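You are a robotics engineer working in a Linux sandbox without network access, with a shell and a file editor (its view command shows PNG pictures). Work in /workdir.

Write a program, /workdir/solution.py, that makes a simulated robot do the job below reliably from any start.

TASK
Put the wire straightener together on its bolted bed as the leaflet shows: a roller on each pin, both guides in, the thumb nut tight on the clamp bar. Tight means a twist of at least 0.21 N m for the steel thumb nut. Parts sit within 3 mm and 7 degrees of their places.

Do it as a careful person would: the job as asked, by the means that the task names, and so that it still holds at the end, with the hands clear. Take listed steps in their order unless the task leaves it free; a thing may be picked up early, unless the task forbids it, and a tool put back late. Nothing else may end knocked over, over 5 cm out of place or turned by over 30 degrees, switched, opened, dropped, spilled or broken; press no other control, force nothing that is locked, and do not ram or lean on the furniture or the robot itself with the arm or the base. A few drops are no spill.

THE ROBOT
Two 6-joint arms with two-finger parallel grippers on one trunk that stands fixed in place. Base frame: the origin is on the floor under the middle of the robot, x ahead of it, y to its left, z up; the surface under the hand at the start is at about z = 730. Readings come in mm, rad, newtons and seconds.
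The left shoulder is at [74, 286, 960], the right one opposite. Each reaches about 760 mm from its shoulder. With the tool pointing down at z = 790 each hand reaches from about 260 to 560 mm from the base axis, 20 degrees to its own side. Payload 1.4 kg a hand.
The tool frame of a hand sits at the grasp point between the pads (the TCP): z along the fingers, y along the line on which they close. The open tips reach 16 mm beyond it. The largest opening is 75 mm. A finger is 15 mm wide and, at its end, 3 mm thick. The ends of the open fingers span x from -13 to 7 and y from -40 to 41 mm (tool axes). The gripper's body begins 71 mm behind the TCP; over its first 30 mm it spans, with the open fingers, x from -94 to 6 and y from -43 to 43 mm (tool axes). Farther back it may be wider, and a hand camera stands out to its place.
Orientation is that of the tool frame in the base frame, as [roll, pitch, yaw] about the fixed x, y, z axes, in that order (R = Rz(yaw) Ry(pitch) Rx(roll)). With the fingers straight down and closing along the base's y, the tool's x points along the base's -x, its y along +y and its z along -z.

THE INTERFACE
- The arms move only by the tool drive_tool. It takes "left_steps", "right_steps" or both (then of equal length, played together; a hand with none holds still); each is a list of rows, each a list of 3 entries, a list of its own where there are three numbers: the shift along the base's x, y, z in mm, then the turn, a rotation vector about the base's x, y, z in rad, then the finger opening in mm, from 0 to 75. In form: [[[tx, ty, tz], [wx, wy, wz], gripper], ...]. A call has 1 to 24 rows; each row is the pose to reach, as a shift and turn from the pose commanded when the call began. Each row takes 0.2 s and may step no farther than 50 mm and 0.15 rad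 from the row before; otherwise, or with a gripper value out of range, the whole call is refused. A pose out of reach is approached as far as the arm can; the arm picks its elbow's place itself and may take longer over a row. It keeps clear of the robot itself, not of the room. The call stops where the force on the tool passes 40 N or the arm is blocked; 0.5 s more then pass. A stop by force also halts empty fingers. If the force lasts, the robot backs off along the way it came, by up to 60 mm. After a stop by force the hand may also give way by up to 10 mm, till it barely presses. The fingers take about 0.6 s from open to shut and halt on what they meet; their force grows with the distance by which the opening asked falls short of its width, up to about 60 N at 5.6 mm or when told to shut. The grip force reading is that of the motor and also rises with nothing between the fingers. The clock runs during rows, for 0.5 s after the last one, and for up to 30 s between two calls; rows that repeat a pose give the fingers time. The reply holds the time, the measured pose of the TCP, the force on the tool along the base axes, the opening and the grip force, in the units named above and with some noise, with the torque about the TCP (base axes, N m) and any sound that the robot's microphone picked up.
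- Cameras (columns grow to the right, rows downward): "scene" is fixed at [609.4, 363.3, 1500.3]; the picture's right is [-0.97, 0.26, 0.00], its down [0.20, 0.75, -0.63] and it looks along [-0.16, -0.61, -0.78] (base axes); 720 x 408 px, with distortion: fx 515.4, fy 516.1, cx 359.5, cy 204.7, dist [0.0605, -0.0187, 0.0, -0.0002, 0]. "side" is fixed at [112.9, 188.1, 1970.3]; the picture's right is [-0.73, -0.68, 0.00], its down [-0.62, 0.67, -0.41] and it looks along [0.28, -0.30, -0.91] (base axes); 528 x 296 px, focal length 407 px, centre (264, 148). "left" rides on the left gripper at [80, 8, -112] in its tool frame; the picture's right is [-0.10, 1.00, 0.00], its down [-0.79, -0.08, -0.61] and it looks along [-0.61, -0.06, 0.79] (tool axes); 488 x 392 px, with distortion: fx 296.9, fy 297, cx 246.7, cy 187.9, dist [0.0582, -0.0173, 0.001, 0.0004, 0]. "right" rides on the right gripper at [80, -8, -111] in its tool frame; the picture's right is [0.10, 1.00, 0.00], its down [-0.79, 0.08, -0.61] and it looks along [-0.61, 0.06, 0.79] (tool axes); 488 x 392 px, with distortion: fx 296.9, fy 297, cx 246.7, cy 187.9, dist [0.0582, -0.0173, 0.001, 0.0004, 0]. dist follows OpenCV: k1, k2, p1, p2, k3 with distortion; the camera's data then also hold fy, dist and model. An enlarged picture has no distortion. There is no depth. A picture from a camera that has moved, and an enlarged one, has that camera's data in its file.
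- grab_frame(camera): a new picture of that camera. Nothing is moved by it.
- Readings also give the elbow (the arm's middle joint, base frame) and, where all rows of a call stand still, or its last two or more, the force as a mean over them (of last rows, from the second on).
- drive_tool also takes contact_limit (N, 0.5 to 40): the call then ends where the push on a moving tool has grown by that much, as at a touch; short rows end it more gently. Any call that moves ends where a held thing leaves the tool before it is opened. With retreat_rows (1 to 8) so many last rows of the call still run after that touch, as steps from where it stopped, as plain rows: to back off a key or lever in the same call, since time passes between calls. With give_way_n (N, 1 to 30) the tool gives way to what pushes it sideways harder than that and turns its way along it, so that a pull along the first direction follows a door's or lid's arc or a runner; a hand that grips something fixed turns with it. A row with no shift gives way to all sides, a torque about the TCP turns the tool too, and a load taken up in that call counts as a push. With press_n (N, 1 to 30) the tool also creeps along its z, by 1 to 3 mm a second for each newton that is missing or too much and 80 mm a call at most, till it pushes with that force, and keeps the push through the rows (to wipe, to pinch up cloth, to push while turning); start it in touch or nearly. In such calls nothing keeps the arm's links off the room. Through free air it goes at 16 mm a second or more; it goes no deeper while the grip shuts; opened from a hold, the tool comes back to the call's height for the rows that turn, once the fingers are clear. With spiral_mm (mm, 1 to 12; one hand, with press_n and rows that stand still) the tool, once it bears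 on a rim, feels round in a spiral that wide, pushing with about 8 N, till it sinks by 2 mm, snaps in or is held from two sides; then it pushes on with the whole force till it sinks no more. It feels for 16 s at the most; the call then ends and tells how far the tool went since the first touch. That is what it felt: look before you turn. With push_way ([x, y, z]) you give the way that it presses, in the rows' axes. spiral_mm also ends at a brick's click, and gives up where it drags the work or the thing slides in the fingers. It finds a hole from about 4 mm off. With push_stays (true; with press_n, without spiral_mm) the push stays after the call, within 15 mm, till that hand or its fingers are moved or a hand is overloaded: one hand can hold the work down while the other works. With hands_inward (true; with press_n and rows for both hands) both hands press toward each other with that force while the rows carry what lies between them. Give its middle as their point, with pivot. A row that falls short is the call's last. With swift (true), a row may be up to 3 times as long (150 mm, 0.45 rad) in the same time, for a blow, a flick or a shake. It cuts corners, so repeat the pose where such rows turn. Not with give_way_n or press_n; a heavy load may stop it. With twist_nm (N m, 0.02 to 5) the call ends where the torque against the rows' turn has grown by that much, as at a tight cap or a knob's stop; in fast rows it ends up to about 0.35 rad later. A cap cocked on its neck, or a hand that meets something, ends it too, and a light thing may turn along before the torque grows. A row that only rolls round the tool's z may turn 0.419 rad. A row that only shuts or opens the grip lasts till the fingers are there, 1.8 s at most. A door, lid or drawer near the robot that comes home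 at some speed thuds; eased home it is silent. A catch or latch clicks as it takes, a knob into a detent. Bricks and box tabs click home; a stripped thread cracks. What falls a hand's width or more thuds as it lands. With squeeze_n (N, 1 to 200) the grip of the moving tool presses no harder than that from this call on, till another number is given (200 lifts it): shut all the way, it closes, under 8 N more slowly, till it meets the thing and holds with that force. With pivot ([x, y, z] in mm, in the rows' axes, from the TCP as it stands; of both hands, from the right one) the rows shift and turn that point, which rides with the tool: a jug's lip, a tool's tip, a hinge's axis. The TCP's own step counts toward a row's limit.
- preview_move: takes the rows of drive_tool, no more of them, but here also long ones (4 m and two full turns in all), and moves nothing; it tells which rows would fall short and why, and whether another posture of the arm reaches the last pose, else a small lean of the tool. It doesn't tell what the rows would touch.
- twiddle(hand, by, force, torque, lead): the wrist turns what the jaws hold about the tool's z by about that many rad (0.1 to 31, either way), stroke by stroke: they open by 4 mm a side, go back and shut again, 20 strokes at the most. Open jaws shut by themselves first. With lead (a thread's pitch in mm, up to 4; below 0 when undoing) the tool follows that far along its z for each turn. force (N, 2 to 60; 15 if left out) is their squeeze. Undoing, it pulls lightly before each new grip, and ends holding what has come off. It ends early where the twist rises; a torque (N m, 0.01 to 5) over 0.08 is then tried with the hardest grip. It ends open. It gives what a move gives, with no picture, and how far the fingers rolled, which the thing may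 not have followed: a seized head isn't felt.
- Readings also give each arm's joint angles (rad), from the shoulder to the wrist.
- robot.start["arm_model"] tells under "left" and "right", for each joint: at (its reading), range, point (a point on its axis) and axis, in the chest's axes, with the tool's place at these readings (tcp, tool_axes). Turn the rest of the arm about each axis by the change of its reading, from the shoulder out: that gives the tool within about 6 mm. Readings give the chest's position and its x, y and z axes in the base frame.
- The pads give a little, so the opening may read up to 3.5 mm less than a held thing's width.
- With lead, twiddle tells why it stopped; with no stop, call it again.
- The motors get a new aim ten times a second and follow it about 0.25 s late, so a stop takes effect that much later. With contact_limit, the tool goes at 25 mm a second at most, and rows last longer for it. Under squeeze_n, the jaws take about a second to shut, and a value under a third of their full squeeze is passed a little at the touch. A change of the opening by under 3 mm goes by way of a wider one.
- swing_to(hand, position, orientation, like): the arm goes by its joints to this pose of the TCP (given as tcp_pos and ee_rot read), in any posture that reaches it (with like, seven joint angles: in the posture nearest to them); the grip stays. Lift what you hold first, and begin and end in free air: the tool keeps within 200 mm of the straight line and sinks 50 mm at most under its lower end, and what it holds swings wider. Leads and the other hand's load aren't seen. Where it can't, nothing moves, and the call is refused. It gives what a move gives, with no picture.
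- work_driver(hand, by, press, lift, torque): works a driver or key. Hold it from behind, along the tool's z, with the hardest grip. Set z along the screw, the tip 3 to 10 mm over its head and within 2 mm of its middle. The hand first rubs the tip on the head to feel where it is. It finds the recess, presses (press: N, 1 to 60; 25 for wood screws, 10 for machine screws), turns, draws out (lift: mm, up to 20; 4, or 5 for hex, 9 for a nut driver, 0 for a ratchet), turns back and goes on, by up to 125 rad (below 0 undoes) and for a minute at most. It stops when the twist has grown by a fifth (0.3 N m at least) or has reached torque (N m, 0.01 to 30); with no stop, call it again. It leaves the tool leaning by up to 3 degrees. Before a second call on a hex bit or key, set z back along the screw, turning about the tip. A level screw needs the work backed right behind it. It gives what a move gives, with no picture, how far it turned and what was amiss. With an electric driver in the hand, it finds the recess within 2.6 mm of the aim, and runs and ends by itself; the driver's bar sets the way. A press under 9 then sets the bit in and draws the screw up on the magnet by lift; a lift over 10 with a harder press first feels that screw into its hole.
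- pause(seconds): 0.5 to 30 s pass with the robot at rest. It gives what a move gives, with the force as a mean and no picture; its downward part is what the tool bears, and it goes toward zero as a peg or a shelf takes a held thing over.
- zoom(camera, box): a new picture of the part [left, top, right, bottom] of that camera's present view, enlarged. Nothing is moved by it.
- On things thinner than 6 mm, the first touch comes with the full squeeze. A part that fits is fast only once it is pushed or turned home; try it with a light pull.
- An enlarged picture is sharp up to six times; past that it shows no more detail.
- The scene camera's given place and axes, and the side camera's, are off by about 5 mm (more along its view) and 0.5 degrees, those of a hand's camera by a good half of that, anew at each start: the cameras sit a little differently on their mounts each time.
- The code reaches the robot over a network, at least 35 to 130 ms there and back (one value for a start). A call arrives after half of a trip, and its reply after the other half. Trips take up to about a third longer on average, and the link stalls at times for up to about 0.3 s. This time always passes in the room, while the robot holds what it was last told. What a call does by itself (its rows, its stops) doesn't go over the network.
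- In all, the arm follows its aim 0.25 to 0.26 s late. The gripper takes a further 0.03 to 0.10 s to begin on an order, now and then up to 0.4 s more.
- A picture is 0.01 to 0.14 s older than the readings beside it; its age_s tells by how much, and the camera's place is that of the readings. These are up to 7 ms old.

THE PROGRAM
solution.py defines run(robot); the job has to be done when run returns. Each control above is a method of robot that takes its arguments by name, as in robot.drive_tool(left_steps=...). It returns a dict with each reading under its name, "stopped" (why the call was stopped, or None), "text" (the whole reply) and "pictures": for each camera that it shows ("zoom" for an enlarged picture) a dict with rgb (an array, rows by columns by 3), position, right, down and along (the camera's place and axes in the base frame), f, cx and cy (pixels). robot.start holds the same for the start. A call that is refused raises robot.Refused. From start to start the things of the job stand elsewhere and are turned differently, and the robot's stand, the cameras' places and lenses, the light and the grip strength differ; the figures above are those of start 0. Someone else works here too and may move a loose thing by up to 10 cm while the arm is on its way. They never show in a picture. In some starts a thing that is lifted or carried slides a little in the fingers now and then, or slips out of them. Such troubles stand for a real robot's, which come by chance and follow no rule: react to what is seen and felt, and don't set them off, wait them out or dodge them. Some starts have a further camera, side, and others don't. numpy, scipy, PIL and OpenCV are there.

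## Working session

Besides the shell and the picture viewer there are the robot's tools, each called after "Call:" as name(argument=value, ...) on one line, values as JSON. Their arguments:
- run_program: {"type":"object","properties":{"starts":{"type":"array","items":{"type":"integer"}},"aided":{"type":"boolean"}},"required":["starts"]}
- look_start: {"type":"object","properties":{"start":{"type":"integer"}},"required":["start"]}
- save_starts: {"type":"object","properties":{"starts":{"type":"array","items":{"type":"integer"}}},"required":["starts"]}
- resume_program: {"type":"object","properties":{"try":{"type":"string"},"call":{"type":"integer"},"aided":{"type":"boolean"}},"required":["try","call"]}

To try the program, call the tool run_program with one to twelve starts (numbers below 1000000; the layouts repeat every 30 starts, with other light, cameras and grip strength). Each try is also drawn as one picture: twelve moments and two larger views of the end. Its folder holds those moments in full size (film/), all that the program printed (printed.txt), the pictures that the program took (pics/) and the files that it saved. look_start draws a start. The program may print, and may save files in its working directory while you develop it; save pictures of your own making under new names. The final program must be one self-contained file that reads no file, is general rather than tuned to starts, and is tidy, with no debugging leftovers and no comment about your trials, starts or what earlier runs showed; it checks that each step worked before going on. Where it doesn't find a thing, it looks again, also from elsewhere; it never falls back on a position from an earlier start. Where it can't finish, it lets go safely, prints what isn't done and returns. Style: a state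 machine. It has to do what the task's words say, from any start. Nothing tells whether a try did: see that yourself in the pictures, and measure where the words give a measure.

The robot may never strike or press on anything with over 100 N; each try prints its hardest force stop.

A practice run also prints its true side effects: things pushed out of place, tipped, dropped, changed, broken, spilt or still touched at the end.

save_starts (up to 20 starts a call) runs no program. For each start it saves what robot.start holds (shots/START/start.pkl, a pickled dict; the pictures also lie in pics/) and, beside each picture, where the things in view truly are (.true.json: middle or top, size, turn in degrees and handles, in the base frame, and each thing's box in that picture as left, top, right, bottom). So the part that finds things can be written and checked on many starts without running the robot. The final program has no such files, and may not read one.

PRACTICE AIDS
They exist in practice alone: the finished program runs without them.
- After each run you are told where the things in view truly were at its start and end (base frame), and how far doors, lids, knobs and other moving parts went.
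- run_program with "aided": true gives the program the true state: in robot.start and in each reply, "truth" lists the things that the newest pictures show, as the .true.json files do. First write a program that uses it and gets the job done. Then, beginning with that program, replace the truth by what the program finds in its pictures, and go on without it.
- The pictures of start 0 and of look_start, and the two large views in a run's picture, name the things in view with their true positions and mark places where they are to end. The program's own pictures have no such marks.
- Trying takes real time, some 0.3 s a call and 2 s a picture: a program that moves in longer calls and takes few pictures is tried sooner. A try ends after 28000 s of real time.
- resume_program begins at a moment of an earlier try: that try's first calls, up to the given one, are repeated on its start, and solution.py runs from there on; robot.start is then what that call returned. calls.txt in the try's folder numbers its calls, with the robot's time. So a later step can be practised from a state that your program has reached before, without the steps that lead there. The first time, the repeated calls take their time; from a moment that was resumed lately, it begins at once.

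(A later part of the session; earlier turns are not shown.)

```bash
cd /workdir; cat src/p1*.py src/p2*.py
```

```text
"""Puts the wire straightener together on its bolted bed.

All places are kept in the bed's frame: origin under the middle of the plate, x toward the
stud, y to the left, z up from the table; lengths are in mm and angles in rad. The scene camera
finds the bed and the parts. Each arm is calibrated against the bed with its own camera, which
then guides every grasp and every fit. A state machine works through the leaflet's steps.
"""
import collections
import copy
import enum
import itertools
from dataclasses import dataclass, field

import cv2
import numpy as np
from scipy.ndimage import maximum_filter
from scipy.optimize import least_squares
from scipy.spatial import ConvexHull
from scipy.spatial.transform import Rotation

DEG = np.pi / 180
X, Y, Z = np.eye(3)
inv, norm = np.linalg.inv, np.linalg.norm


# ---------------------------------------------------------------------------- rigid motions

def pose_of(rotation=None, position=(0, 0, 0)):
    pose = np.eye(4)
    if rotation is not None:
        pose[:3, :3] = rotation
    pose[:3, 3] = position
    return pose


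def shift(*position):
    return pose_of(None, np.hstack(position))


def about(axis, angles):
    """Turns about a unit axis through the origin, one 4 x 4 matrix for each angle."""
    angles = np.asarray(angles, float)[..., None, None]
    cross = np.zeros((4, 4))
    cross[:3, :3] = np.cross(np.eye(3), axis)
    return np.eye(4) + np.sin(angles) * cross + (1 - np.cos(angles)) * (cross @ cross)


def apply(pose, points):
    return np.asarray(points, float) @ pose[:3, :3].T + pose[:3, 3]


def motion(twist, pivot=(0, 0, 0)):
    """The motion that shifts the pivot by twist[:3] and turns about it by twist[3:]."""
    rotation = Rotation.from_rotvec(twist[3:]).as_matrix()
    return pose_of(rotation, pivot - rotation @ pivot + twist[:3])


def twist_of(move, pivot=(0, 0, 0)):
    return np.r_[apply(move, pivot) - pivot, Rotation.from_matrix(move[:3, :3]).as_rotvec()]


def between(start, end):
    """Shift and rotation vector that take one pose to another."""
    return twist_of(end @ inv(start), start[:3, 3])


def yaw_of(pose):
    return np.arctan2(pose[1, 0], pose[0, 0])


def wrap(angle, period=2 * np.pi):
    return (angle + period / 2) % period - period / 2


def spread(xy, z, tilt, yaw):
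    """How far a pose may be off, as six standard deviations (angles given in degrees)."""
    return np.array([xy, xy, z, tilt * DEG, tilt * DEG, yaw * DEG])


# ---------------------------------------------------------------------------- shapes

class Solid:
    """A convex body, by its corners and its face planes."""

    def __init__(self, corners, planes=None):
        self.corners = np.asarray(corners, float)
        if planes is None:
            planes = np.unique(ConvexHull(self.corners).equations.round(5), axis=0)
        self.planes = planes

    def moved(self, pose):
        return Solid(apply(pose, self.corners), self.planes @ inv(pose))

    def distance(self, points):
        return (points @ self.planes[:, :3].T + self.planes[:, 3]).max(-1)

    def skin(self, step):
        """Points about one step apart all over the surface."""
        found = []
        for triangle in self.corners[ConvexHull(self.corners).simplices]:
            n = int(np.ceil(norm(triangle - triangle[[1, 2, 0]], axis=1).max() / step * 2))
            shares = [(i, j, n - i - j) for i in range(n + 1) for j in range(n + 1 - i)]
            found.append(np.array(shares) / n @ triangle)
        kept = list(self.corners)
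        for point in np.vstack(found):
            if norm(np.array(kept) - point, axis=1).min() > step * 0.85:
                kept.append(point)
        return np.array(kept)


def cuboid(xs, ys, zs):
    return Solid(list(itertools.product(xs, ys, zs)))


def polygon(radius, sides, x=0, y=0):
    angles = (np.arange(sides) + 0.5) * 2 * np.pi / sides
    return np.c_[x + radius * np.cos(angles), y + radius * np.sin(angles)]


def prism(outline, zs):
    return Solid([(x, y, z) for x, y in outline for z in zs])


def hidden(eye, points, solids, slack=0.12):
    """Which of the points lie behind or inside one of the solids, seen from the eye."""
    if not solids or not len(points):
        return np.zeros(len(points), bool)
    planes = np.vstack([solid.planes for solid in solids])
    starts = np.cumsum([0] + [len(solid.planes) for solid in solids[:-1]])
    here = points @ planes[:, :3].T + planes[:, 3] + slack
    change = planes[:, :3] @ eye + planes[:, 3] + slack - here
    crossing = -here / np.where(abs(change) < 1e-9, 1e-9, change)
    enter = np.maximum.reduceat(np.where(change <= -1e-9, crossing, 0), starts, axis=1)
    leave = np.minimum.reduceat(np.where(change > -1e-9, crossing, 1), starts, axis=1)
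    return (leave > np.maximum(enter, 0)).any(1)


class Shape:
    """The edges and the solids of a rigid thing, in its own frame."""

    def __init__(self, step):
        self.step = step
        self.samples = np.empty((0, 6))     # point and tangent
        self.rounds = []                    # cylinders, whose outline depends on the eye
        self.solids = []

    def sampled(self, start, end):
        start, way = np.array(start, float), np.subtract(end, start)
        n = max(2, round(norm(way) / self.step))
        shares = (np.arange(n)[:, None] + 0.5) / n
        return np.c_[start + shares * way, np.tile(way / norm(way), (n, 1))]

    def line(self, *corners):
        for start, end in zip(corners, corners[1:]):
            self.samples = np.vstack([self.samples, self.sampled(start, end)])

    def loop(self, outline, z):
        self.line(*[(x, y, z) for x, y in [*outline, outline[0]]])

    def ring(self, x, y, z, radius, pose=np.eye(4), density=1.5):
        ways = polygon(1, round(density * 2 * np.pi * radius / self.step))
        points = np.c_[(x, y) + radius * ways, np.full(len(ways), z)]
        tangents = np.c_[-ways[:, 1], ways[:, 0], np.zeros(len(ways))]
        rows = np.c_[apply(pose, points), tangents @ pose[:3, :3].T]
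        self.samples = np.vstack([self.samples, rows])

    def prism(self, outline, low, high):
        self.loop(outline, low)
        self.loop(outline, high)
        for x, y in outline:
            self.line((x, y, low), (x, y, high))
        self.solids.append(prism(outline, (low, high)))

    def box(self, xs, ys, zs):
        self.prism([(xs[0], ys[0]), (xs[1], ys[0]), (xs[1], ys[1]), (xs[0], ys[1])], *zs)

    def cylinder(self, x, y, low, high, radius, chamfer=0.0):
        self.rounds.append((x, y, low + chamfer, high - chamfer, radius))
        levels = [(low, radius - chamfer), (low + chamfer, radius),
                  (high - chamfer, radius), (high, radius - chamfer)]
        for z, r in sorted(set(levels)):
            self.ring(x, y, z, r, density=1)
        self.solids.append(Solid([(*p, z) for z, r in levels for p in polygon(r, 24, x, y)]))

    def edges(self, eye):
        """The edge samples that the thing itself does not hide from the eye."""
        rows = [self.samples]
        for x, y, low, high, radius in self.rounds:
            toward = np.arctan2(eye[1] - y, eye[0] - x)
            half = np.arccos(radius / max(radius, np.hypot(eye[0] - x, eye[1] - y)))
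            for angle in (toward - half, toward + half):
                foot = (x + radius * np.cos(angle), y + radius * np.sin(angle))
                rows.append(self.sampled((*foot, low), (*foot, high)))
        rows = np.vstack(rows)
        return rows[~hidden(eye, rows[:, :3], self.solids)]

    def placed(self, pose):
        return [solid.moved(pose) for solid in self.solids]


# ---------------------------------------------------------------------------- the things

TABLE_HEIGHT = 730
PLATE_TOP, END_GUIDE_TOP, RAIL_TOP, STUD_TOP, PIN_TOP = 10, 17.55, 26, 52, 52
RAIL_HOLES = [(-36.5, y) for y in (0, -52, 52)]
BLOCK_HOLES = [(x, -10) for x in (-26, 26)]
SOCKETS = [(-21.5, y) for y in (-99, 99)]
STUD = (38, 0)
GUIDE_HOLE = 5                          # how far above its middle the wire passes through a guide
RACK_HOLES = [(0, y) for y in (-76, -38, 0, 38, 76)]


def bed_shape():
    bed, foot = Shape(2), PLATE_TOP + 0.2
    corners = np.array([(-1, -1), (1, -1), (1, 1), (-1, 1)])
    bed.loop(corners * (64.5, 114.6), 9.45)
    bed.loop(corners * (64.9, 114.8), 0.9)
    bed.solids.append(prism(corners * (64.5, 114.6), (0.9, 9.45)))
    bed.box((-56, -20), (-78, 78), (foot, RAIL_TOP))
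    bed.box((25.7, 63.7), (-15.2, 15.2), (foot, 25.4))
    for x, y in RAIL_HOLES:
        bed.ring(x, y, RAIL_TOP, 5.1, density=2)
    for side in (-1, 1):
        bed.box((55.2, 63.7), (11.7 * side, 15.3 * side), (25.4, 32.6))
        bed.box((-17.8, 24.7), (45.75 * side, 51.2 * side), (foot, END_GUIDE_TOP))
        for x in (-52, 49.9):
            bed.prism(polygon(7, 6)[:, ::-1] + (x, 100 * side), foot, 13.6)
    for x, y in SOCKETS:
        bed.prism((x, y) + corners * (11.1, 8.1), foot, 25.7)
        bed.loop((x, y) + corners * (8.33, 5.32), 25.7)
    bed.cylinder(*STUD, 22, STUD_TOP, 3.82, 0.8)
    return bed


def slab_shape(size, holes, radius, step):
    slab = Shape(step)
    half = np.array(size) / 2
    slab.box(*np.c_[-half, half])
    for (x, y), z in itertools.product(holes, (-half[2], half[2])):
        slab.ring(x, y, z, radius, density=2)
    return slab


def guide_shape():
    guide = slab_shape((9.7, 15.7, 35.7), [], 0, 0.8)
    for x in (-4.85, 4.85):
        guide.ring(0, 0, 0, 2.2, shift(x, 0, GUIDE_HOLE) @ about(Y, np.pi / 2))
    return guide


def nut_shape():
    nut = Shape(1)
    nut.cylinder(0, 0, -2.5, 7.5, 14.65)
    nut.cylinder(0, 0, -7.5, -2.5, 7.7)
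    for z in (-7.5, 7.5):
        nut.ring(0, 0, z, 4.25)
    return nut


def roller_shape():
    roller = Shape(1)
    roller.cylinder(0, 0, -7, 7, 16, 0.85)
    roller.rounds = [(0, 0, -6.15, -2.15, 16), (0, 0, 2.15, 6.15, 16)]      # parted by the groove
    for side in (-1, 1):
        roller.ring(0, 0, 2.15 * side, 16, density=1)
        roller.ring(0, 0, 7 * side, 5.25)
    return roller


def pin_shape():
    pin = Shape(0.7)
    pin.cylinder(0, 0, -21, 21, 5, 1.2)
    return pin


def rack_shape():
    rack = Shape(3)
    rack.box((-24, 24), (-100, 100), (-13, -1))
    rack.box((-18, 18), (-98, 98), (-1, 13))
    return rack


def reel_shape():
    reel = Shape(2)
    reel.cylinder(0, 0, -10, 10, 25)
    return reel


@dataclass(eq=False)
class Kind:
    """A kind of thing. Its frame lies in its middle, with z up when it stands."""
    name: str
    count: int
    shape: Shape
    size: tuple
    colour: str
    turns: int = 1              # how many turns about z leave it the same; 0 for a round thing
    bite: float = 0             # how far below its top the fingertips grip it
    falls: tuple = ()           # the turns that take it from standing to its other ways to rest

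    @property
    def rests(self):
        """The poses in which it can rest on the table at the origin, the standing one first."""
        return [shift(0, 0, abs(turn[2, :3]) @ self.size / 2) @ turn for turn in (np.eye(4), *self.falls)]

    @property
    def corners(self):
        return np.vstack([solid.corners for solid in self.shape.solids])


ON_SIDE, ON_FACE, ON_HEAD = about(X, 90 * DEG), about(Y, 90 * DEG), about(X, 180 * DEG)
BED = bed_shape()
BLOCK = Kind("slide block", 1, slab_shape((90, 44, 16), BLOCK_HOLES, 5.3, 1.5),
             (90, 44, 16), "yellow", 1, 5.5)
BAR = Kind("clamp bar", 1, slab_shape((21.7, 49.7, 11.7), [(0, 0)], 4.6, 1),
           (22, 50, 12), "red", 2, 8.5, (ON_FACE,))
NUT = Kind("thumb nut", 1, nut_shape(), (30, 30, 15), "grey", 0, 10, (ON_SIDE, ON_HEAD))
PIN = Kind("pin", 5, pin_shape(), (10, 10, 42), "grey", 0, 14, (ON_SIDE,))
ROLLER = Kind("roller", 5, roller_shape(), (32, 32, 14), "black", 0, 10.5, (ON_SIDE,))
GUIDE = Kind("guide", 2, guide_shape(), (10, 16, 36), "yellow", 2, 14, (ON_SIDE, ON_FACE))
RACK = Kind("pin rack", 1, rack_shape(), (48, 200, 26), "yellow", 2)
REEL = Kind("reel", 2, reel_shape(), (50, 50, 20), "bright", 0)


@dataclass(eq=False)
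class Thing:
    kind: Kind
    pose: np.ndarray
    score: float = 1.0
    top_unknown: bool = False   # a fallen guide's ends look alike from afar

    @property
    def at(self):
        return self.pose[:3, 3]

    @property
    def corners(self):
        return apply(self.pose, self.kind.corners)

    def solids(self):
        return self.kind.shape.placed(self.pose)


# The hand, in its tool frame. A finger is given by levels along z: its back edge (x), and how
# far its inner and its outer face lie from the plane in which the two fingers meet.
FINGER_FRONT = 6.9
FINGER_LEVELS = [(17.2, -4.4, 0, 1.63), (-12.45, -27.6, 0.24, 7.1), (-30, -44.8, 1.85, 14.4),
                 (-52, -68, 3, 24.5), (-71, -92, 3, 24.5)]
FINGER = [Solid([(x, y, z) for z, back, *ys in pair for x in (FINGER_FRONT, back) for y in ys])
          for pair in zip(FINGER_LEVELS, FINGER_LEVELS[1:])]
HAND_BODY = [cuboid((-94, 12), (-50, 50), (-90, -68)),
             prism(polygon(32, 8, -44, 0), (-200, -90))]
CAMERA_BODY = [cuboid((-14, 86), (-13, 13), (-128, -114)),
               cuboid((-12, 12), (-20, 20), (-22, 2)).moved(shift(80, 0, -112) @ about(Y, -0.66))]


def hand_solids(opening):
    fingers = [Solid(solid.corners * (1, side, 1) + (0, side * opening / 2, 0))
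               for solid in FINGER for side in (-1, 1)]
    return fingers + HAND_BODY


def finger_outline(opening):
    """The edges of the fingers that stand out against what lies beyond them."""
    outline = Shape(1)
    for side in (-1, 1):
        half = side * opening / 2
        front = [(FINGER_FRONT, half + side * outer, z) for z, _, _, outer in FINGER_LEVELS[:3]]
        back = [(x, half + side * inner, z) for z, x, inner, _ in FINGER_LEVELS[:3]]
        outline.line(*front)
        outline.line(*back)
        outline.line(front[0], back[0])
    return outline
```

```bash
cd /workdir; cat src/p3*.py src/p4*.py
```

```text
# ---------------------------------------------------------------------------- pictures

class View:
    """A picture with its camera's pose, and the solids that may stand in its way."""

    def __init__(self, picture):
        self.rgb = picture["rgb"]
        self.size = np.array(self.rgb.shape[1::-1])
        self.focal = np.array([picture["f"], picture.get("fy", picture["f"])])
        self.centre = np.array([picture["cx"], picture["cy"]])
        self.lens = picture.get("dist", (0, 0))[:2]
        axes = np.transpose([picture[name] for name in ("right", "down", "along")])
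        self.read_pose = pose_of(Rotation.from_matrix(axes).as_matrix(), picture["position"])
        self.pose = self.read_pose
        self.screens = []
        self.table = np.ones(3)
        self.soft = softened(self.rgb)

    def excerpt(self, point, radius, scale):
        """The part of the picture round a point, at no more than so many pixels to the mm."""
        part = copy.copy(self)
        factor = min(1, scale / self.scale(point))
        half = int(radius * self.scale(point) * factor) + 4
        corner = self.project(point) * factor - half
        smooth = cv2.GaussianBlur(self.rgb, (0, 0), max(0.1, 0.45 / factor - 0.3))
        part.rgb = cv2.warpAffine(smooth, np.c_[np.eye(2) * factor, -corner], (2 * half, 2 * half),
                                  borderMode=cv2.BORDER_REPLICATE)
        part.size, part.soft = np.array([2 * half, 2 * half]), softened(part.rgb)
        part.focal, part.centre = self.focal * factor, self.centre * factor - corner
        return part

    def seen_from(self, frame):
        """The same view, with its places given in another frame."""
        other = copy.copy(self)
        other.pose = inv(frame) @ self.pose
        other.screens = [solid.moved(inv(frame)) for solid in self.screens]
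        return other

    def behind(self, solids):
        """The same view, with more solids standing in its way."""
        other = copy.copy(self)
        other.screens = self.screens + solids
        return other

    @property
    def eye(self):
        return self.pose[:3, 3]

    def bulge(self, flat):
        square = np.minimum((flat ** 2).sum(-1, keepdims=True), 2)
        return 1 + square * (self.lens[0] + square * self.lens[1])

    def project(self, points):
        local = apply(inv(self.pose), points)
        flat = local[..., :2] / np.maximum(local[..., 2:], 1)
        return self.centre + self.focal * flat * self.bulge(flat)

    def ground(self, pixels, height=0):
        """Where the rays of these pixels come down to a height."""
        bent = (np.asarray(pixels) - self.centre) / self.focal
        flat = bent / self.bulge(bent / self.bulge(bent))
        rays = flat @ self.pose[:3, :2].T + self.pose[:3, 2]
        return self.eye + rays * (height - self.eye[2]) / np.minimum(rays[..., 2:], -1e-3)

    def inside(self, pixels, rim=3):
        return ((pixels > rim) & (pixels < self.size - 1 - rim)).all(-1)

    def scale(self, point):
        """Pixels to the millimetre at a point."""
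        return self.focal[0] / max(10, (point - self.eye) @ self.pose[:3, 2])

    def box_round(self, points, most=6):
        """The box for an enlarged picture that shows all of these points."""
        pixels = self.project(points)
        low, high = pixels.min(0), pixels.max(0)
        half = self.size / 2 * np.clip(((high - low) / self.size).max(), 1 / most, 1)
        middle = np.clip((low + high) / 2, half, self.size - half)
        return [int(round(value)) for value in (*(middle - half), *(middle + half))]

    def outline(self, shape, pose, most=500):
        """A shape's visible edge points, their pixels and normals, and the share that shows."""
        rows = shape.edges(apply(inv(pose), self.eye))
        rows = rows[::max(1, len(rows) // most)]
        points = apply(pose, rows[:, :3])
        pixels = self.project(points)
        ways = self.project(points + 0.1 * rows[:, 3:] @ pose[:3, :3].T) - pixels
        normals = np.c_[-ways[:, 1], ways[:, 0]] / (norm(ways, axis=1, keepdims=True) + 1e-9)
        seen = self.inside(pixels)
        seen[seen] = ~hidden(self.eye, points[seen], self.screens)
        return points[seen], pixels[seen], normals[seen], seen.mean()

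    def edges_near(self, pixels, normals, reach):
        """Offsets along each normal at which the picture changes most, and how clearly."""
        offsets = np.arange(-reach - 1, reach + 1.01, 0.5)
        across = pixels[:, None] + offsets[:, None] * normals[:, None]
        along = np.c_[-normals[:, 1], normals[:, 0]][:, None]
        lines = [sample(self.soft, across + step * along, cv2.INTER_CUBIC) for step in (-1.5, 0, 1.5)]
        profile = sum(lines) / 3
        change = norm(profile[:, 2:] - profile[:, :-2], axis=2) / np.sqrt(3)
        askew = norm(lines[2] - lines[0], axis=2)[:, 2:-2] / np.sqrt(3) / 3
        before, here, after = change[:, :-2], change[:, 1:-1], change[:, 2:]
        fine = np.clip((before - after) / np.minimum(before - 2 * here + after, -1e-9), -1, 1)
        peak = np.where((here >= before) & (here > after), here, 0) ** 2
        clarity = peak / (peak + 0.012 ** 2) / (1 + (askew / (0.35 * here + 1e-6)) ** 4)
        return offsets[2:-2] + fine / 4, clarity

    def edge_maps(self, blur):
        """For eight directions, how much more the picture changes that way than the others."""
        dx, dy = (cv2.Sobel(self.soft, -1, *order) for order in ((1, 0), (0, 1)))
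        maps = np.array([np.minimum(norm(dx * np.cos(a) + dy * np.sin(a), axis=2), 0.35)
                         for a in np.arange(8) * np.pi / 8], "f4")
        return np.array([cv2.GaussianBlur(m, (0, 0), blur) for m in maps - maps.mean(0)])


def softened(rgb):
    return cv2.GaussianBlur(np.sqrt(rgb.astype("f4") / 255), (0, 0), 0.8)


def sample(image, pixels, how=cv2.INTER_LINEAR):
    pixels = np.asarray(pixels, "f4")
    return cv2.remap(image, pixels[..., 0], pixels[..., 1], how, borderMode=cv2.BORDER_REPLICATE)


@dataclass
class Fit:
    pose: np.ndarray
    support: float = 0.0        # the share of the visible edges that the picture bears out
    shown: float = 0.0          # the share of the edges that are in sight
    doubt: np.ndarray = field(default_factory=lambda: np.full(6, np.inf))
    evidence: float = 0.0       # how much distinct outline is borne out, less what is not


def fit(view, shape, guess, doubt, widths=(3, 2, 1.4, 1, 0.7), start=None, pivot=None):
    """Draws a shape's edges onto those of the picture. The pose is held to the guess as firmly
    as the doubt (about the pivot) asks, and the search narrows through the widths (pixels)."""
    pose = guess if start is None else start
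    anchor = guess[:3, 3] if pivot is None else pivot
    result = Fit(pose)
    for width in widths:
        points, pixels, normals, shown = view.outline(shape, pose)
        if len(points) < 12:
            return Fit(pose)
        offsets, clarity = view.edges_near(pixels, normals, np.ceil(3 * width))
        pivot = apply(pose @ inv(guess), anchor)
        local = apply(inv(view.pose), points)
        pull = np.c_[normals, -(normals * local[:, :2]).sum(1) / local[:, 2]]
        pull = (pull * view.focal[0] / local[:, 2:]) @ view.pose[:3, :3].T
        slopes = np.c_[pull, np.cross(points - pivot, pull)]
        strayed, step = twist_of(pose @ inv(guess), anchor), np.zeros(6)
        for _ in range(4):
            misses = (slopes @ step)[:, None] - offsets
            shares = clarity * np.exp(-0.5 * (misses / width) ** 2)
            total = shares.sum(1)
            trust = total / (total + 0.15)
            weights = trust * min(1, 80 / len(points)) / max(0.7, width / 2) ** 2
            miss = (shares * misses).sum(1) / (total + 1e-9)
            stiffness = slopes.T @ (slopes * weights[:, None]) + np.diag(doubt ** -2.0)
            step -= np.linalg.solve(stiffness,
                                    slopes.T @ (weights * miss) + (strayed + step) / doubt ** 2)
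        pose = motion(step, pivot) @ pose
        cells = np.unique(pixels // (2.5 * view.scale(pivot)) @ (1, 1e4), return_inverse=True)[1]
        evidence = ((trust - 0.35) / np.bincount(cells)[cells]).sum()
        result = Fit(pose, trust.mean(), shown, np.sqrt(np.diag(inv(stiffness))), evidence)
    return result


def likeliest(fits):
    """The first fit, which is the expected one, unless another explains clearly more."""
    best = max(fits, key=lambda found: found.evidence)
    return best if best.evidence > 1.25 * fits[0].evidence + 1 else fits[0]


def slide_scores(view, maps, shape, pose, reach):
    """How well a shape's edges match when the picture of it slides by up to reach pixels."""
    _, pixels, normals, _ = view.outline(shape, pose, 200)
    sectors = np.round(np.arctan2(normals[:, 1], normals[:, 0]) / np.pi * 8).astype(int) % 8
    scores = np.zeros((2 * reach + 1, 2 * reach + 1), "f4")
    for (u, v), sector in zip(pixels.round().astype(int), sectors):
        scores += maps[sector, v:v + 2 * reach + 1, u:u + 2 * reach + 1]
    return scores / max(20, len(pixels))


def best_slides(view, maps, shape, poses, reach, count):
    """The best few distinct matches, as (score, pose, slide in pixels), among sliding poses."""
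    maps = np.pad(maps, ((0, 0), (reach, reach), (reach, reach)))
    found = []
    for pose in poses:
        scores = slide_scores(view, maps, shape, pose, reach)
        rows, columns = np.nonzero(scores == maximum_filter(scores, 9))
        for i in np.argsort(-scores[rows, columns])[:count]:
            found.append((scores[rows[i], columns[i]], pose, np.array([columns[i], rows[i]]) - reach))
    kept = []
    for score, pose, slide in sorted(found, key=lambda match: -match[0]):
        if len(kept) < count and not any(
                norm(slide - near) < 4 and norm(between(pose, like)[3:]) < 14 * DEG
                for _, like, near in kept):
            kept.append((score, pose, slide))
    return kept


def find_camera(view, doubt, wide=False):
    """Corrects the view's pose by the edges of the bed, if they bear it out; gives the fit."""
    starts = [np.eye(4)]
    if wide:
        sight = -view.eye
        poses = [motion(np.r_[sight * farther, sight / norm(sight) * roll * DEG])
                 for roll in range(-6, 7, 2) for farther in (-0.04, 0, 0.04)]
        for _, pose, slide in best_slides(view, view.edge_maps(2), BED, poses, 55, 2):
            starts.append(shift(view.pose[:3, :2] @ slide / view.scale(np.zeros(3))) @ pose)
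    blur = max(3.0, view.scale(np.zeros(3)) * min(doubt[0], 1.2))
    widths = [*np.geomspace(blur, 2, 3), 1.4, 1, 0.7]
    best = max((fit(view, BED, np.eye(4), doubt, widths, start, view.eye) for start in starts),
               key=lambda found: found.support)
    if best.support > 0.5:
        view.pose = inv(best.pose) @ view.pose
    return best


# ---------------------------------------------------------------------------- finding things

WORK_AREA = ((-330, 250), (-470, 400))


def grid(xs, ys, step, height=0):
    """Points of a level grid, with x along the first index."""
    x, y = np.meshgrid(np.arange(*xs, step), np.arange(*ys, step), indexing="ij")
    return np.stack([x, y, np.full(x.shape, height)], -1).astype(float)


def ramp(values, low, high):
    return np.clip((values - low) / (high - low), 0, 1)


def likeness(colour, rgb, table):
    """How much, from 0 to 1, pixels look like a colour, taking the table for a middle grey."""
    red, green, blue = np.moveaxis(np.log((rgb + 6.0) / (table + 6.0)), -1, 0)
    light, warmth = (red + green + blue) / 3, red - blue
    tint = np.hypot(red - green, green - blue)
    if colour == "table":
        return ramp(tint, 0.16, 0.08) * ramp(light, -0.85, -0.65)
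    if colour == "green":
        return ramp(green - (red + blue) / 2, 0.08, 0.16) * ramp(green - red, 0.05, 0.15)
    if colour == "black":
        return ramp(light, -0.2, -0.7) * ramp(tint, 0.5, 0.3)
    if colour == "grey":
        return ramp(tint, 0.45, 0.25) * ramp(light, -1.1, -0.7)
    if colour == "red":
        return ramp(red - green, 0.25, 0.45) * ramp(red - 2 * green + blue, 0.05, 0.3)
    if colour == "yellow":
        glare = 1 + ramp(rgb[..., 0], 240, 255)
        return ramp(warmth * glare, 0.12, 0.3) * ramp((green - blue) * glare, 0.08, 0.2)
    return ramp(tint, 0.12, 0.25)


def find_bed(view):
    """The bed's pose in the frame that the view's pose is given in, by its colour and edges."""
    step = 4
    points = grid((100, 900), (-600, 600), step, TABLE_HEIGHT + 14)
    pixels = view.project(points)
    colours, seen = sample(view.rgb, pixels), view.inside(pixels)
    near = seen & (norm(points[..., :2] - (450, 0), axis=-1) < 300)
    green = (likeness("green", colours, np.median(colours[near], 0)) * seen).astype("f4")
    cells, best = grid((-160, 161), (-160, 161), step), (-np.inf,)
    for yaw in np.arange(0, 180, 4) * DEG:
        beyond = (abs(apply(about(Z, -yaw), cells)[..., :2]) - (65, 115)).max(-1)
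        match = cv2.filter2D(green, -1, (beyond < 0) - 1.5 * ((beyond > 8) & (beyond < 22)))
        if match.max() > best[0]:
            best = match.max(), points[np.unravel_index(match.argmax(), match.shape)], yaw
    _, centre, yaw = best
    poses = [shift(centre[:2], TABLE_HEIGHT) @ about(Z, yaw + (half + nudge) * DEG)
             for half in (0, 180) for nudge in (-4, -2, 0, 2, 4)]
    fits = [fit(view, BED, slid(view, pose, slide), spread(10, 6, 0.5, 3), (2, 1.4, 1, 0.7))
            for _, pose, slide in best_slides(view, view.edge_maps(1), BED, poses, 12, 4)]
    return max(fits, key=lambda found: found.support)


def slid(view, pose, slide):
    """The pose, moved over the table so that its picture slides by so many pixels."""
    centre = pose[:3, 3]
    return shift(view.ground(view.project(centre) + slide, centre[2]) - centre) @ pose


def tile_boxes(view, points):
    """Overlapping boxes for enlarged pictures that together show these points in detail."""
    pixels = view.project(points)
    pixels = pixels[view.inside(pixels)]
    size = view.size / np.clip(1.3 / view.scale(np.zeros(3)), 2, 4)
    low, high = pixels.min(0), np.maximum(pixels.max(0) - size, pixels.min(0))
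    overlap = 60 * view.scale(np.zeros(3))
    counts = np.ceil((high - low) / (size - overlap)).astype(int) + 1
    corners = itertools.product(*[np.linspace(*ends) for ends in zip(low, high, counts)])
    corners = [np.minimum(corner, view.size - size) for corner in corners]
    return [[int(value) for value in (*corner, *(corner + size))] for corner in corners
            if (abs(pixels - corner - size / 2) < size / 2 - overlap / 3).all(1).any()]


def table_colour(view, things=()):
    """The colour of the bare table in a picture."""
    pixels = grid((4, view.size[0] - 4), (4, view.size[1] - 4), 12)[..., :2].reshape(-1, 2)
    points = view.ground(pixels)
    bare = (abs(points[:, :2] - (-70, -40)) < (235, 350)).all(1)
    solids = [BED.solids[0], *view.screens, *[s for thing in things for s in thing.solids()]]
    bare[bare] = ~hidden(view.eye, points[bare] + 0.5 * Z, solids)
    colours = sample(cv2.blur(view.rgb, (3, 3)), pixels[None, bare | (bare.sum() < 20)])[0]
    colours = colours.astype(float)
    hues = np.log(colours[:, [0, 2]] + 6) - np.log(colours[:, 1:2] + 6)
    plain = norm(hues, axis=1) < 0.35
    common = np.median(hues[plain | ~plain.any()], 0)
    apart = norm(hues - common, axis=1)
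    return np.median(colours[apart <= np.quantile(apart, 0.4)], 0)


def colours_of(view, kind, pose):
    """Colours that a picture has inside a thing's outline, and just outside it."""
    corners = view.project(apply(pose, kind.corners))
    hull = cv2.convexHull(corners.astype("f4"))[:, 0]
    rim = np.vstack([hull + share * (np.roll(hull, 1, 0) - hull) for share in (0, 0.33, 0.67)])
    middle = view.project(pose[:3, 3])
    outward = (rim - middle) / norm(rim - middle, axis=1, keepdims=True)
    for pixels in (np.vstack([middle + part * (rim - middle) for part in (0.4, 0.6, 0.8)]),
                   rim + outward * (2 + 4 * view.scale(pose[:3, 3]))):
        seen = view.inside(pixels) & ~hidden(view.eye, view.ground(pixels, pose[2, 3]), view.screens)
        yield sample(view.rgb, pixels[None])[0, seen] if seen.any() else view.table[None]


def colour_match(view, kind, pose):
    """How well a thing's colour fills its outline, less how much it spills beyond it."""
    inside, outside = colours_of(view, kind, pose)
    glare = 0.7 * ramp(inside.min(1), 235, 250)
    within = np.maximum(likeness(kind.colour, inside, view.table), glare).mean()
    beyond = likeness(kind.colour, outside, view.table).mean()
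    if kind.colour == "grey":
        return within
    return min(1, within * (2 if kind.colour == "black" else 1)) - 0.6 * beyond


def rated(view, kind, found):
    """A fit as a thing, scored by its edges and its colour."""
    score = found.support * ramp(colour_match(view, kind, found.pose), -0.2, 0.7)
    return Thing(kind, found.pose, score * ramp(found.shown, 0.2, 0.7))


def locate(view, kind, poses, radius, doubt, tries=4):
    """The best match for a thing within a radius of any of these poses, which share a place."""
    centre, extent = poses[0][:3, 3], norm(kind.size) / 2
    coarse = view.excerpt(centre, extent + radius, min(1.5, 32 / extent))
    reach = int(radius * coarse.scale(centre)) + 2
    blur = max(2, 1.5 * view.scale(centre) / coarse.scale(centre))
    widths = (*np.geomspace(blur, 1.4, 3), 1, 0.7)
    matches = best_slides(coarse, coarse.edge_maps(1.2), kind.shape, poses, reach, tries)
    found = [rated(view, kind, fit(view, kind.shape, slid(coarse, pose, slide), doubt, widths))
             for _, pose, slide in matches]
    return max(found, key=lambda thing: thing.score)


def roller_or_nut(view, thing):
    """Tells the two discs apart, by their bores and by how dark their sides are."""
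    roller, nut = (fit(view, kind.shape, thing.pose, spread(5, 1, 0.2, 5)) for kind in (ROLLER, NUT))
    within, _ = colours_of(view, ROLLER, roller.pose)
    light = np.quantile(np.log((within + 6.0) / (view.table + 6.0)).mean(1), 0.15)
    if (roller.support - nut.support + 0.06) / 0.04 - (light + 1.05) / 0.3 > 0:
        return rated(view, ROLLER, roller)
    return rated(view, NUT, nut)


def any_yaw(kind, rest, place):
    """The poses of a thing that rests on a place in one way, however it is turned there."""
    turns = kind.turns if upright(rest) else 1
    return shift(place) @ about(Z, np.arange(0, 360 / turns, 6) * DEG if turns else [0]) @ rest


def upright(pose):
    return pose[2, 2] > 0.9


def on_bed(points):
    return (abs(points[..., :2]) < (62, 112)).all(-1)


def hole_lead(view, pose):
    """How much more a guide's near face shows its hole at this pose than end for end."""
    face = np.sign(apply(inv(pose), view.eye)[0]) * GUIDE.size[0] / 2

    def colour(z):
        spots = np.c_[np.full(8, face), polygon(1, 8, 0, z)]
        return sample(view.soft, view.project(apply(pose, spots))[None])[0].mean(0)

    plain = np.median([colour(z) for z in (-12, 0, 12)], 0)
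    return norm(colour(GUIDE_HOLE) - plain) - norm(colour(-GUIDE_HOLE) - plain)


def likely_places(view, kind, known):
    """Places, best first, where a picture has an unknown patch of this kind's size and colour."""
    step = 2
    points = grid(*WORK_AREA, step, kind.size[2] / 2)
    pixels = view.project(points)
    seen = view.inside(pixels)
    image = likeness(kind.colour, view.rgb, view.table).astype("f4")
    if kind.colour == "grey":
        slope = np.hypot(*[cv2.Sobel(view.soft.mean(2), -1, *way) for way in ((1, 0), (0, 1))])
        image *= ramp(slope, 0.04, 0.2)
    for thing in known:
        if thing.kind.colour == kind.colour:
            cv2.fillConvexPoly(image, cv2.convexHull(view.project(thing.corners).astype("i4")), 0)
    patch = sample(image, pixels) * seen
    width = np.sqrt(kind.size[0] * kind.size[1]) / 2.5 / step
    patch = cv2.GaussianBlur(patch, (0, 0), width) - cv2.GaussianBlur(patch, (0, 0), 2.2 * width)
    peaks = (patch == maximum_filter(patch, int(3 * width))) & (patch > 0.04) & seen
    return points[peaks][np.argsort(-patch[peaks])]


def floor_behind(view, kind, place, solids):
    """The spot of the table or of the solids that a thing seen toward a place would rest on."""
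    half = min(kind.size) / 2
    ray = np.array([view.ground(view.project(place), z + half) for z in range(40, -1, -2)])
    under = np.min([solid.distance(ray - (half + 0.6) * Z) for solid in solids], 0) < 0
    return ray[under.argmax()] - half * Z if under.any() else place * (1, 1, 0)


def detect(view, kind, known, room, fallen):
    """What seems to be of this kind in a picture, besides the known things. A kind that may
    have fallen is looked for in every way to rest, and on the bed too."""
    solids = BED.solids + [solid for thing in known for solid in thing.solids()]
    view = view.behind(solids)
    places = likely_places(view, kind, known)
    places = places[room.on_table(places)]
    if fallen:
        places = [floor_behind(view, kind, place, solids) for place in places[:kind.count + 9]]
    else:
        places = places[~on_bed(places)][:kind.count + 3] * (1, 1, 0)
    found = []
    for place, rest in itertools.product(places, kind.rests if fallen else kind.rests[:1]):
        doubt = spread(5, 3, 8, 15) if place[2] > 1 else spread(5, 0.7, 0.2, 15)
        thing = locate(view, kind, any_yaw(kind, rest, place), 8 + max(kind.size) / 4, doubt)
        thing.top_unknown = kind is GUIDE and not upright(thing.pose)
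        found.append(roller_or_nut(view, thing) if kind in (ROLLER, NUT) else thing)
    return [thing for thing in found if room.on_table(thing.at)]


def overlap(one, other):
    """Whether two things would take up the same space."""
    return any((solid.distance(np.vstack([b.at, 0.3 * b.at + 0.7 * b.corners])) < 0).any()
               for a, b in ((one, other), (other, one)) for solid in a.solids())


def sift(found, known):
    """The best of the finds, as many as are missing of each kind and none within another."""
    kept = list(known)
    for thing in sorted(found, key=lambda thing: -thing.score):
        enough = sum(other.kind is thing.kind for other in kept) >= thing.kind.count
        if thing.score > 0.45 and not enough and not any(overlap(thing, other) for other in kept):
            kept.append(thing)
    return kept[len(known):]


def table_edges(view):
    """The x of the table's near edge and the y of its right edge, where the wall stands."""
    step = 3
    points = grid((-450, 120), (-600, 200), step)
    pixels = view.project(points)
    bare = (likeness("table", sample(view.rgb, pixels), view.table) - 0.45) * view.inside(pixels)
    xs, ys = points[:, 0, 0], points[0, :, 1]
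    near = xs[np.cumsum(bare[::-1, ys > -330].mean(1))[::-1].argmax()]
    right = ys[np.cumsum(bare[xs > -230, ::-1].mean(0))[::-1].argmax()]
    return min(near, -150), min(right, -250)
```

```bash
cd /workdir; cat src/p5*.py
```

```text
# ---------------------------------------------------------------------------- the arms

FLIP = np.diag([-1.0, 1, -1, 1])        # the tool pointing down, its camera toward -x
REST = shift(215, 0, 60) @ FLIP         # where a hand waits, seen from its shoulder
SHOULDERS = {"left": (60, 300, 960), "right": (60, -300, 960)}
UPPER_ARM, FOREARM, WRIST, FLANGE = 264, (245, 60), 74, (44, 166.3)
LINKS = [(shift(0, 0, 0), Z), (shift(20, 0, 0), Y),
         (shift(0, 0, UPPER_ARM) @ about(Y, -np.pi / 2), Y),
         (shift(FOREARM[0], 0, FOREARM[1]) @ about(Y, -np.pi / 2), Y),
         (shift(0, 0, -WRIST), X), (shift(0, 0, 0), -Z)]
JOINT_RANGES = np.array([(-2.5, 2.5), (-1.53, 2.05), (0.3, 3.0), (-1.53, 1.53), (-1.53, 1.53),
                         (-2.05, 2.05)])
LONGEST_SPAN = 514                      # from the shoulder to the wrist
YAW_PLAY = 0.13 * DEG                   # the first joint's backlash, which no reading shows
FRICTION = np.array([0.08, 0.2, 0.18, 0.5, 0.38, 0.4]) * DEG   # how far each joint trails its aim


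class Setback(Exception):
    """A step did not work out."""


def joint_frames(joints):
    """The frames of the six joints and of the tool, seen from the shoulder."""
    frames = [np.eye(4)]
    for (link, axis), angle in zip(LINKS, np.moveaxis(joints, -1, 0)):
        frames.append(frames[-1] @ link @ about(axis, angle))
    return frames[1:] + [frames[-1] @ shift(-FLANGE[0], 0, -FLANGE[1]) @ FLIP]


def forward(joints):
    return joint_frames(joints)[-1]


def backward(tools):
    """Joint angles for tool poses seen from the shoulder, and the span that each takes."""
    wrist = (tools @ (-FLANGE[0], 0, -FLANGE[1], 1))[..., :3]
    yaw = np.arctan2(wrist[..., 1], wrist[..., 0])
    way = (about(Z, -yaw) @ tools)[..., :3, 2]
    pitch, side = np.arctan2(way[..., 0], -way[..., 2]), np.arcsin(np.clip(way[..., 1], -1, 1))
    rest = about(X, -side) @ about(Y, pitch) @ about(Z, -yaw) @ tools @ FLIP
    out = np.hypot(wrist[..., 0], wrist[..., 1]) - 20 - WRIST * np.sin(pitch)
    up = wrist[..., 2] + WRIST * np.cos(pitch)
    span, forearm = np.hypot(out, up), np.hypot(*FOREARM)
    bend = np.arccos(np.clip((span ** 2 - UPPER_ARM ** 2 - forearm ** 2) / (2 * UPPER_ARM * forearm),
                             -1, 1))
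    rise = np.arctan2(up, out) + np.arctan2(forearm * np.sin(bend), UPPER_ARM + forearm * np.cos(bend))
    elbow = bend + np.arctan2(FOREARM[1], FOREARM[0])
    roll = -np.arctan2(rest[..., 1, 0], rest[..., 0, 0])
    return np.stack([yaw, np.pi / 2 - rise, elbow, np.pi / 2 + rise - elbow - pitch, side, roll],
                    -1), span


def eased(count):
    """Shares of a way for so many rows, starting and ending softly."""
    return (1 - np.cos(np.arange(1, count + 1) / count * np.pi)) / 2


def rows_needed(twist, pace, turn=0.13):
    return max(1, int(np.ceil(1.57 * max(norm(twist[:3]) / pace, norm(twist[3:]) / turn))))


class Arm:
    """One arm: where its hand truly is, and how to get it to a pose in spite of soft joints."""

    def __init__(self, robot, side):
        self.robot, self.side = robot, side
        self.shoulder = shift(SHOULDERS[side])
        self.errors = np.zeros(18)      # joint zeros, the shoulder's place, the hand's place
        self.local = np.eye(4)          # what the last picture of the bed left unexplained
        self.sightings = []
        self.command = self.reading_in(robot.start)
        self.joints = backward(self.command)[0]
        self.slack = 0.0                # where the first joint stands in its backlash
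        self.sag = np.zeros(6)          # how far each joint comes to rest short of its aim
        self.sag_doubt = 9.0            # the variance of that, over that of a single stop
        self.command_known = True
        self.opening = 75.0
        self.load = np.empty((0, 3))    # the corners of what it holds, in the tool frame
        self.rests = []                 # the poses in which it can wait, the outermost last
        self.parked = None              # the one in which it waits
        self.neighbour = None           # the line that the other arm takes up as it makes way
        self.shunned = []               # poses in which the present step has gone wrong
        self.reply = robot.start
        self.lens = View(robot.start["pictures"][side])
        self.read_mount = inv(shift(SHOULDERS[side]) @ self.command) @ self.lens.read_pose
        self.mount = self.read_mount

    # ---- where the hand is

    def reading_in(self, reply):
        rotation = Rotation.from_euler("xyz", reply[self.side + "_ee_rot"]).as_matrix()
        return pose_of(rotation, np.subtract(reply[self.side + "_tcp_pos"], SHOULDERS[self.side]))

    def note(self, reading):
        joints = backward(reading)[0]
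        self.slack = np.clip(self.slack + joints[0] - self.joints[0], -YAW_PLAY, YAW_PLAY)
        self.joints = joints

    @property
    def links(self):
        return self.joints - np.eye(6)[0] * self.slack

    @property
    def gap(self):
        """The measured opening of the fingers."""
        return self.reply[self.side + "_opening"]

    def model(self, links, errors):
        return (self.shoulder @ motion(errors[6:12]) @ forward(links + errors[:6])
                @ motion(errors[12:]))

    def tool_at(self, links):
        return self.local @ self.model(links, self.errors)

    @property
    def tool(self):
        return self.tool_at(self.links)

    def links_for(self, tools):
        origin = self.local @ self.shoulder @ motion(self.errors[6:12])
        joints, span = backward(inv(origin) @ tools @ inv(motion(self.errors[12:])))
        return joints - self.errors[:6], span

    def within_reach(self, tool, span=LONGEST_SPAN):
        """The pose, drawn in toward the shoulder as far as it is out of reach."""
        for _ in range(3):
            inward = (self.shoulder[:3, 3] - tool[:3, 3]) * (1, 1, 0)
            tool = shift(inward / norm(inward) * max(0, self.links_for(tool)[1] - span)) @ tool
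        return tool

    def learn_place(self, tool, trust):
        """Takes in that the hand is truly at this pose, and fits the arm's errors anew."""
        near = [s for s in self.sightings if norm(s[0] - self.links) < 6 * DEG]
        self.sightings = [s for s in self.sightings if not any(s is n for n in near[1:])]
        self.sightings.append((self.links, tool, trust))
        links, tools, trusts = (np.array(column) for column in zip(*self.sightings))
        doubt = np.r_[np.full(6, 3.5 * DEG), spread(14, 2, 0.1, 0.6), spread(1, 1, 0.4, 0.4)]

        def misses(errors):
            now = self.model(links, errors)
            turns = Rotation.from_matrix(now[:, :3, :3] @ tools[:, :3, :3].transpose(0, 2, 1))
            off = np.c_[now[:, :3, 3] - tools[:, :3, 3], turns.as_rotvec()] / spread(1, 1, 0.3, 0.3)
            return np.r_[(off * trusts[:, None]).ravel(), errors / doubt]

        self.errors = least_squares(misses, self.errors, x_scale=doubt, loss="soft_l1",
                                    f_scale=2, max_nfev=8).x
        self.local = tool @ inv(self.model(self.links, self.errors))

    # ---- its camera

    def picture(self, points=None, most=3):
        """A picture from the hand's camera; an enlarged one if points to be shown are given."""
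        if points is None:
            view = View(self.robot.grab_frame(camera=self.side)["pictures"][self.side])
        else:
            self.lens.pose = self.tool @ self.mount
            box = self.lens.box_round(points, most)
            view = View(self.robot.zoom(camera=self.side, box=box)["pictures"]["zoom"])
        self.note(inv(shift(SHOULDERS[self.side])) @ view.read_pose @ inv(self.read_mount))
        view.pose = self.tool @ self.mount
        return view

    def find_fingers(self, view):
        """Measures how the camera sits on the hand, by the outline of the open fingers."""
        view = view.seen_from(view.pose @ inv(self.read_mount))
        outline = finger_outline(self.gap)
        _, _, slide = best_slides(view, view.edge_maps(1.5), outline, [np.eye(4)], 22, 1)[0]
        start = shift(view.pose[:3, :2] @ slide / view.scale(np.zeros(3)))
        found = fit(view, outline, np.eye(4), spread(4, 4, 0.3, 0.3), (3, 2, 2, 1.4, 1), start)
        if found.support > 0.6:
            self.mount = inv(found.pose) @ self.read_mount
        return found.support > 0.6

    # ---- moving

    def send(self, aims, **options):
        """Drives through poses as the motors read them."""
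        rows = []
        for aim in aims:
            last = rows[-1] if rows else self.command
            step = between(last, aim)
            count = int(max(norm(step[:3]) / 48, norm(step[3:]) / 0.145)) + 1
            rows += [motion(step * (i + 1) / count, last[:3, 3]) @ last for i in range(count)]
        for first in range(0, len(rows), 24):
            twists = [between(self.command, row) for row in rows[first:first + 24]]
            steps = [[twist[:3].tolist(), twist[3:].tolist(), self.opening] for twist in twists]
            self.reply = self.robot.drive_tool(**{self.side + "_steps": steps}, **options)
            self.note(self.reading_in(self.reply))
            if self.reply["stopped"]:
                self.command = self.reading_in(self.reply)
                raise Setback(self.reply["stopped"])
            if "out of reach" in self.reply["text"]:
                self.command, self.command_known = forward(self.joints + self.sag), False
                if norm(twists) > 1e-6:
                    raise Setback(f"the {self.side} arm falls short")
                return
            self.command = rows[first:first + 24][-1]

    def follow(self, tools, rest=2, free=True):
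        """Takes the hand through poses, one to a row. Each joint is aimed as far ahead as its
        friction holds it back; in free air its sag is learnt from where it stops."""
        links = np.vstack([self.links, self.links_for(np.array(tools))[0]])
        rows = np.arange(1, len(links))
        heading = links[np.minimum(rows + 1, rows[-1])] - links[np.maximum(rows - 6, 0)]
        heading = np.clip(heading / (0.08 * DEG), -1, 1)
        aims = links[1:] + self.sag + heading * FRICTION
        aims[:, 0] += heading[:, 0] * YAW_PLAY + (1 - abs(heading[:, 0])) * self.slack
        aims = np.clip(aims, *JOINT_RANGES.T)
        self.send(forward(np.vstack([aims] + [aims[-1:]] * rest)))
        if free and not self.command_known:
            self.command, self.command_known = forward(aims[-1] + self.links - links[-1]), True
        elif free:
            self.sag_doubt += 0.2 + abs(links[-1] - links[0]).max() / (15 * DEG)
            gain = self.sag_doubt / (self.sag_doubt + 1)
            self.sag += gain * np.clip(links[-1] - self.links, -0.03, 0.03)
            self.sag_doubt *= 1 - gain

    def glide(self, goal, pace=12, rest=2, free=True):
        """Goes straight to a pose, by at most pace mm a row."""
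        start = self.tool
        twist = between(start, goal)
        tools = [motion(twist * share, start[:3, 3]) @ start
                 for share in eased(rows_needed(twist, pace))]
        self.follow([self.within_reach(tool) for tool in tools], rest, free)

    def trace(self, poses, pace=2.5, turn=0.06):
        """Goes slowly from pose to pose, in touch with the work."""
        tools = []
        for start, end in zip(poses, poses[1:]):
            twist = between(start, end)
            count = int(max(norm(twist[:3]) / pace, norm(twist[3:]) / turn, 1)) + 1
            tools += [motion(twist * (i + 1) / count, start[:3, 3]) @ start for i in range(count)]
        self.follow([self.within_reach(tool) for tool in tools], free=False)

    def clear(self, tool, room, extra=0):
        """The pose, moved up and away till the hand and its load are clear of everything."""
        points = apply(tool, np.vstack([hand_points(self.opening), self.load]))
        up = max(0, CARRY_HEIGHT + extra - points[:, 2].min())
        aside = max(0, room.wall_y + 6 + extra - points[:, 1].min())
        ahead = max(0, 6 + extra - room.stand.distance(points + up * Z).min())
        return self.within_reach(shift(room.base[:3, 0] * ahead + (0, aside, up)) @ tool, LONGEST_SPAN - 7)

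    def travel(self, goal, room, extra=0):
        """Swings over everything on the table to the nearest clear pose to a goal."""
        self.local, self.parked = np.eye(4), None
        ends = np.array([self.clear(self.tool, room), self.clear(goal, room, extra)])
        way = np.linspace(*self.links_for(ends)[0], 14)[1:-1]
        bulge = 14 * min(1, norm(between(*ends)[:3]) / 150)
        way = [self.clear(self.tool_at(links), room, extra + bulge * min(i + 1, 12 - i, 3) / 3)
               for i, links in enumerate(way)]
        path = [self.tool, ends[0], *way, ends[1]]
        twists = [between(*pair) for pair in zip(path, path[1:])]
        rows = np.cumsum([0] + [max(norm(t[:3]) / 42, norm(t[3:]) / 0.135, 1e-6) for t in twists])
        places = np.interp(eased(int(1.57 * rows[-1]) + 2) * rows[-1], rows, np.arange(len(path)))
        legs = np.minimum(places.astype(int), len(twists) - 1)
        self.follow([motion(twists[leg] * (place - leg), path[leg][:3, 3]) @ path[leg]
                     for leg, place in zip(legs, places)])

    def sparing_yaw(self, goal, point):
        """The goal, leant about a point so that the first joint need not turn by a hair."""
        change = self.links_for(goal)[0][0] - self.links[0]
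        if abs(change) > 0.3 * DEG:
            return goal
        wrist = apply(goal, (-FLANGE[0], 0, -FLANGE[1]))
        outward = (wrist - self.shoulder[:3, 3]) * (1, 1, 0)
        return motion(np.r_[0, 0, 0, outward * change / (wrist - point)[2]], point) @ goal

    def settle(self, goal, point, tolerance, pace=12, tries=3):
        """Goes to a pose and corrects until a point that rides with the hand is in its place."""
        for _ in range(tries):
            aim = self.sparing_yaw(goal, point)
            self.glide(aim, pace)
            if norm(twist_of(self.tool @ inv(aim), point)[:3] * (1, 1, 0.6)) < tolerance:
                break

    def set_fingers(self, opening, **options):
        self.opening = float(np.clip(opening, 0, 75))
        self.sag_doubt += 1
        self.send([self.command] * 2, **options)
```

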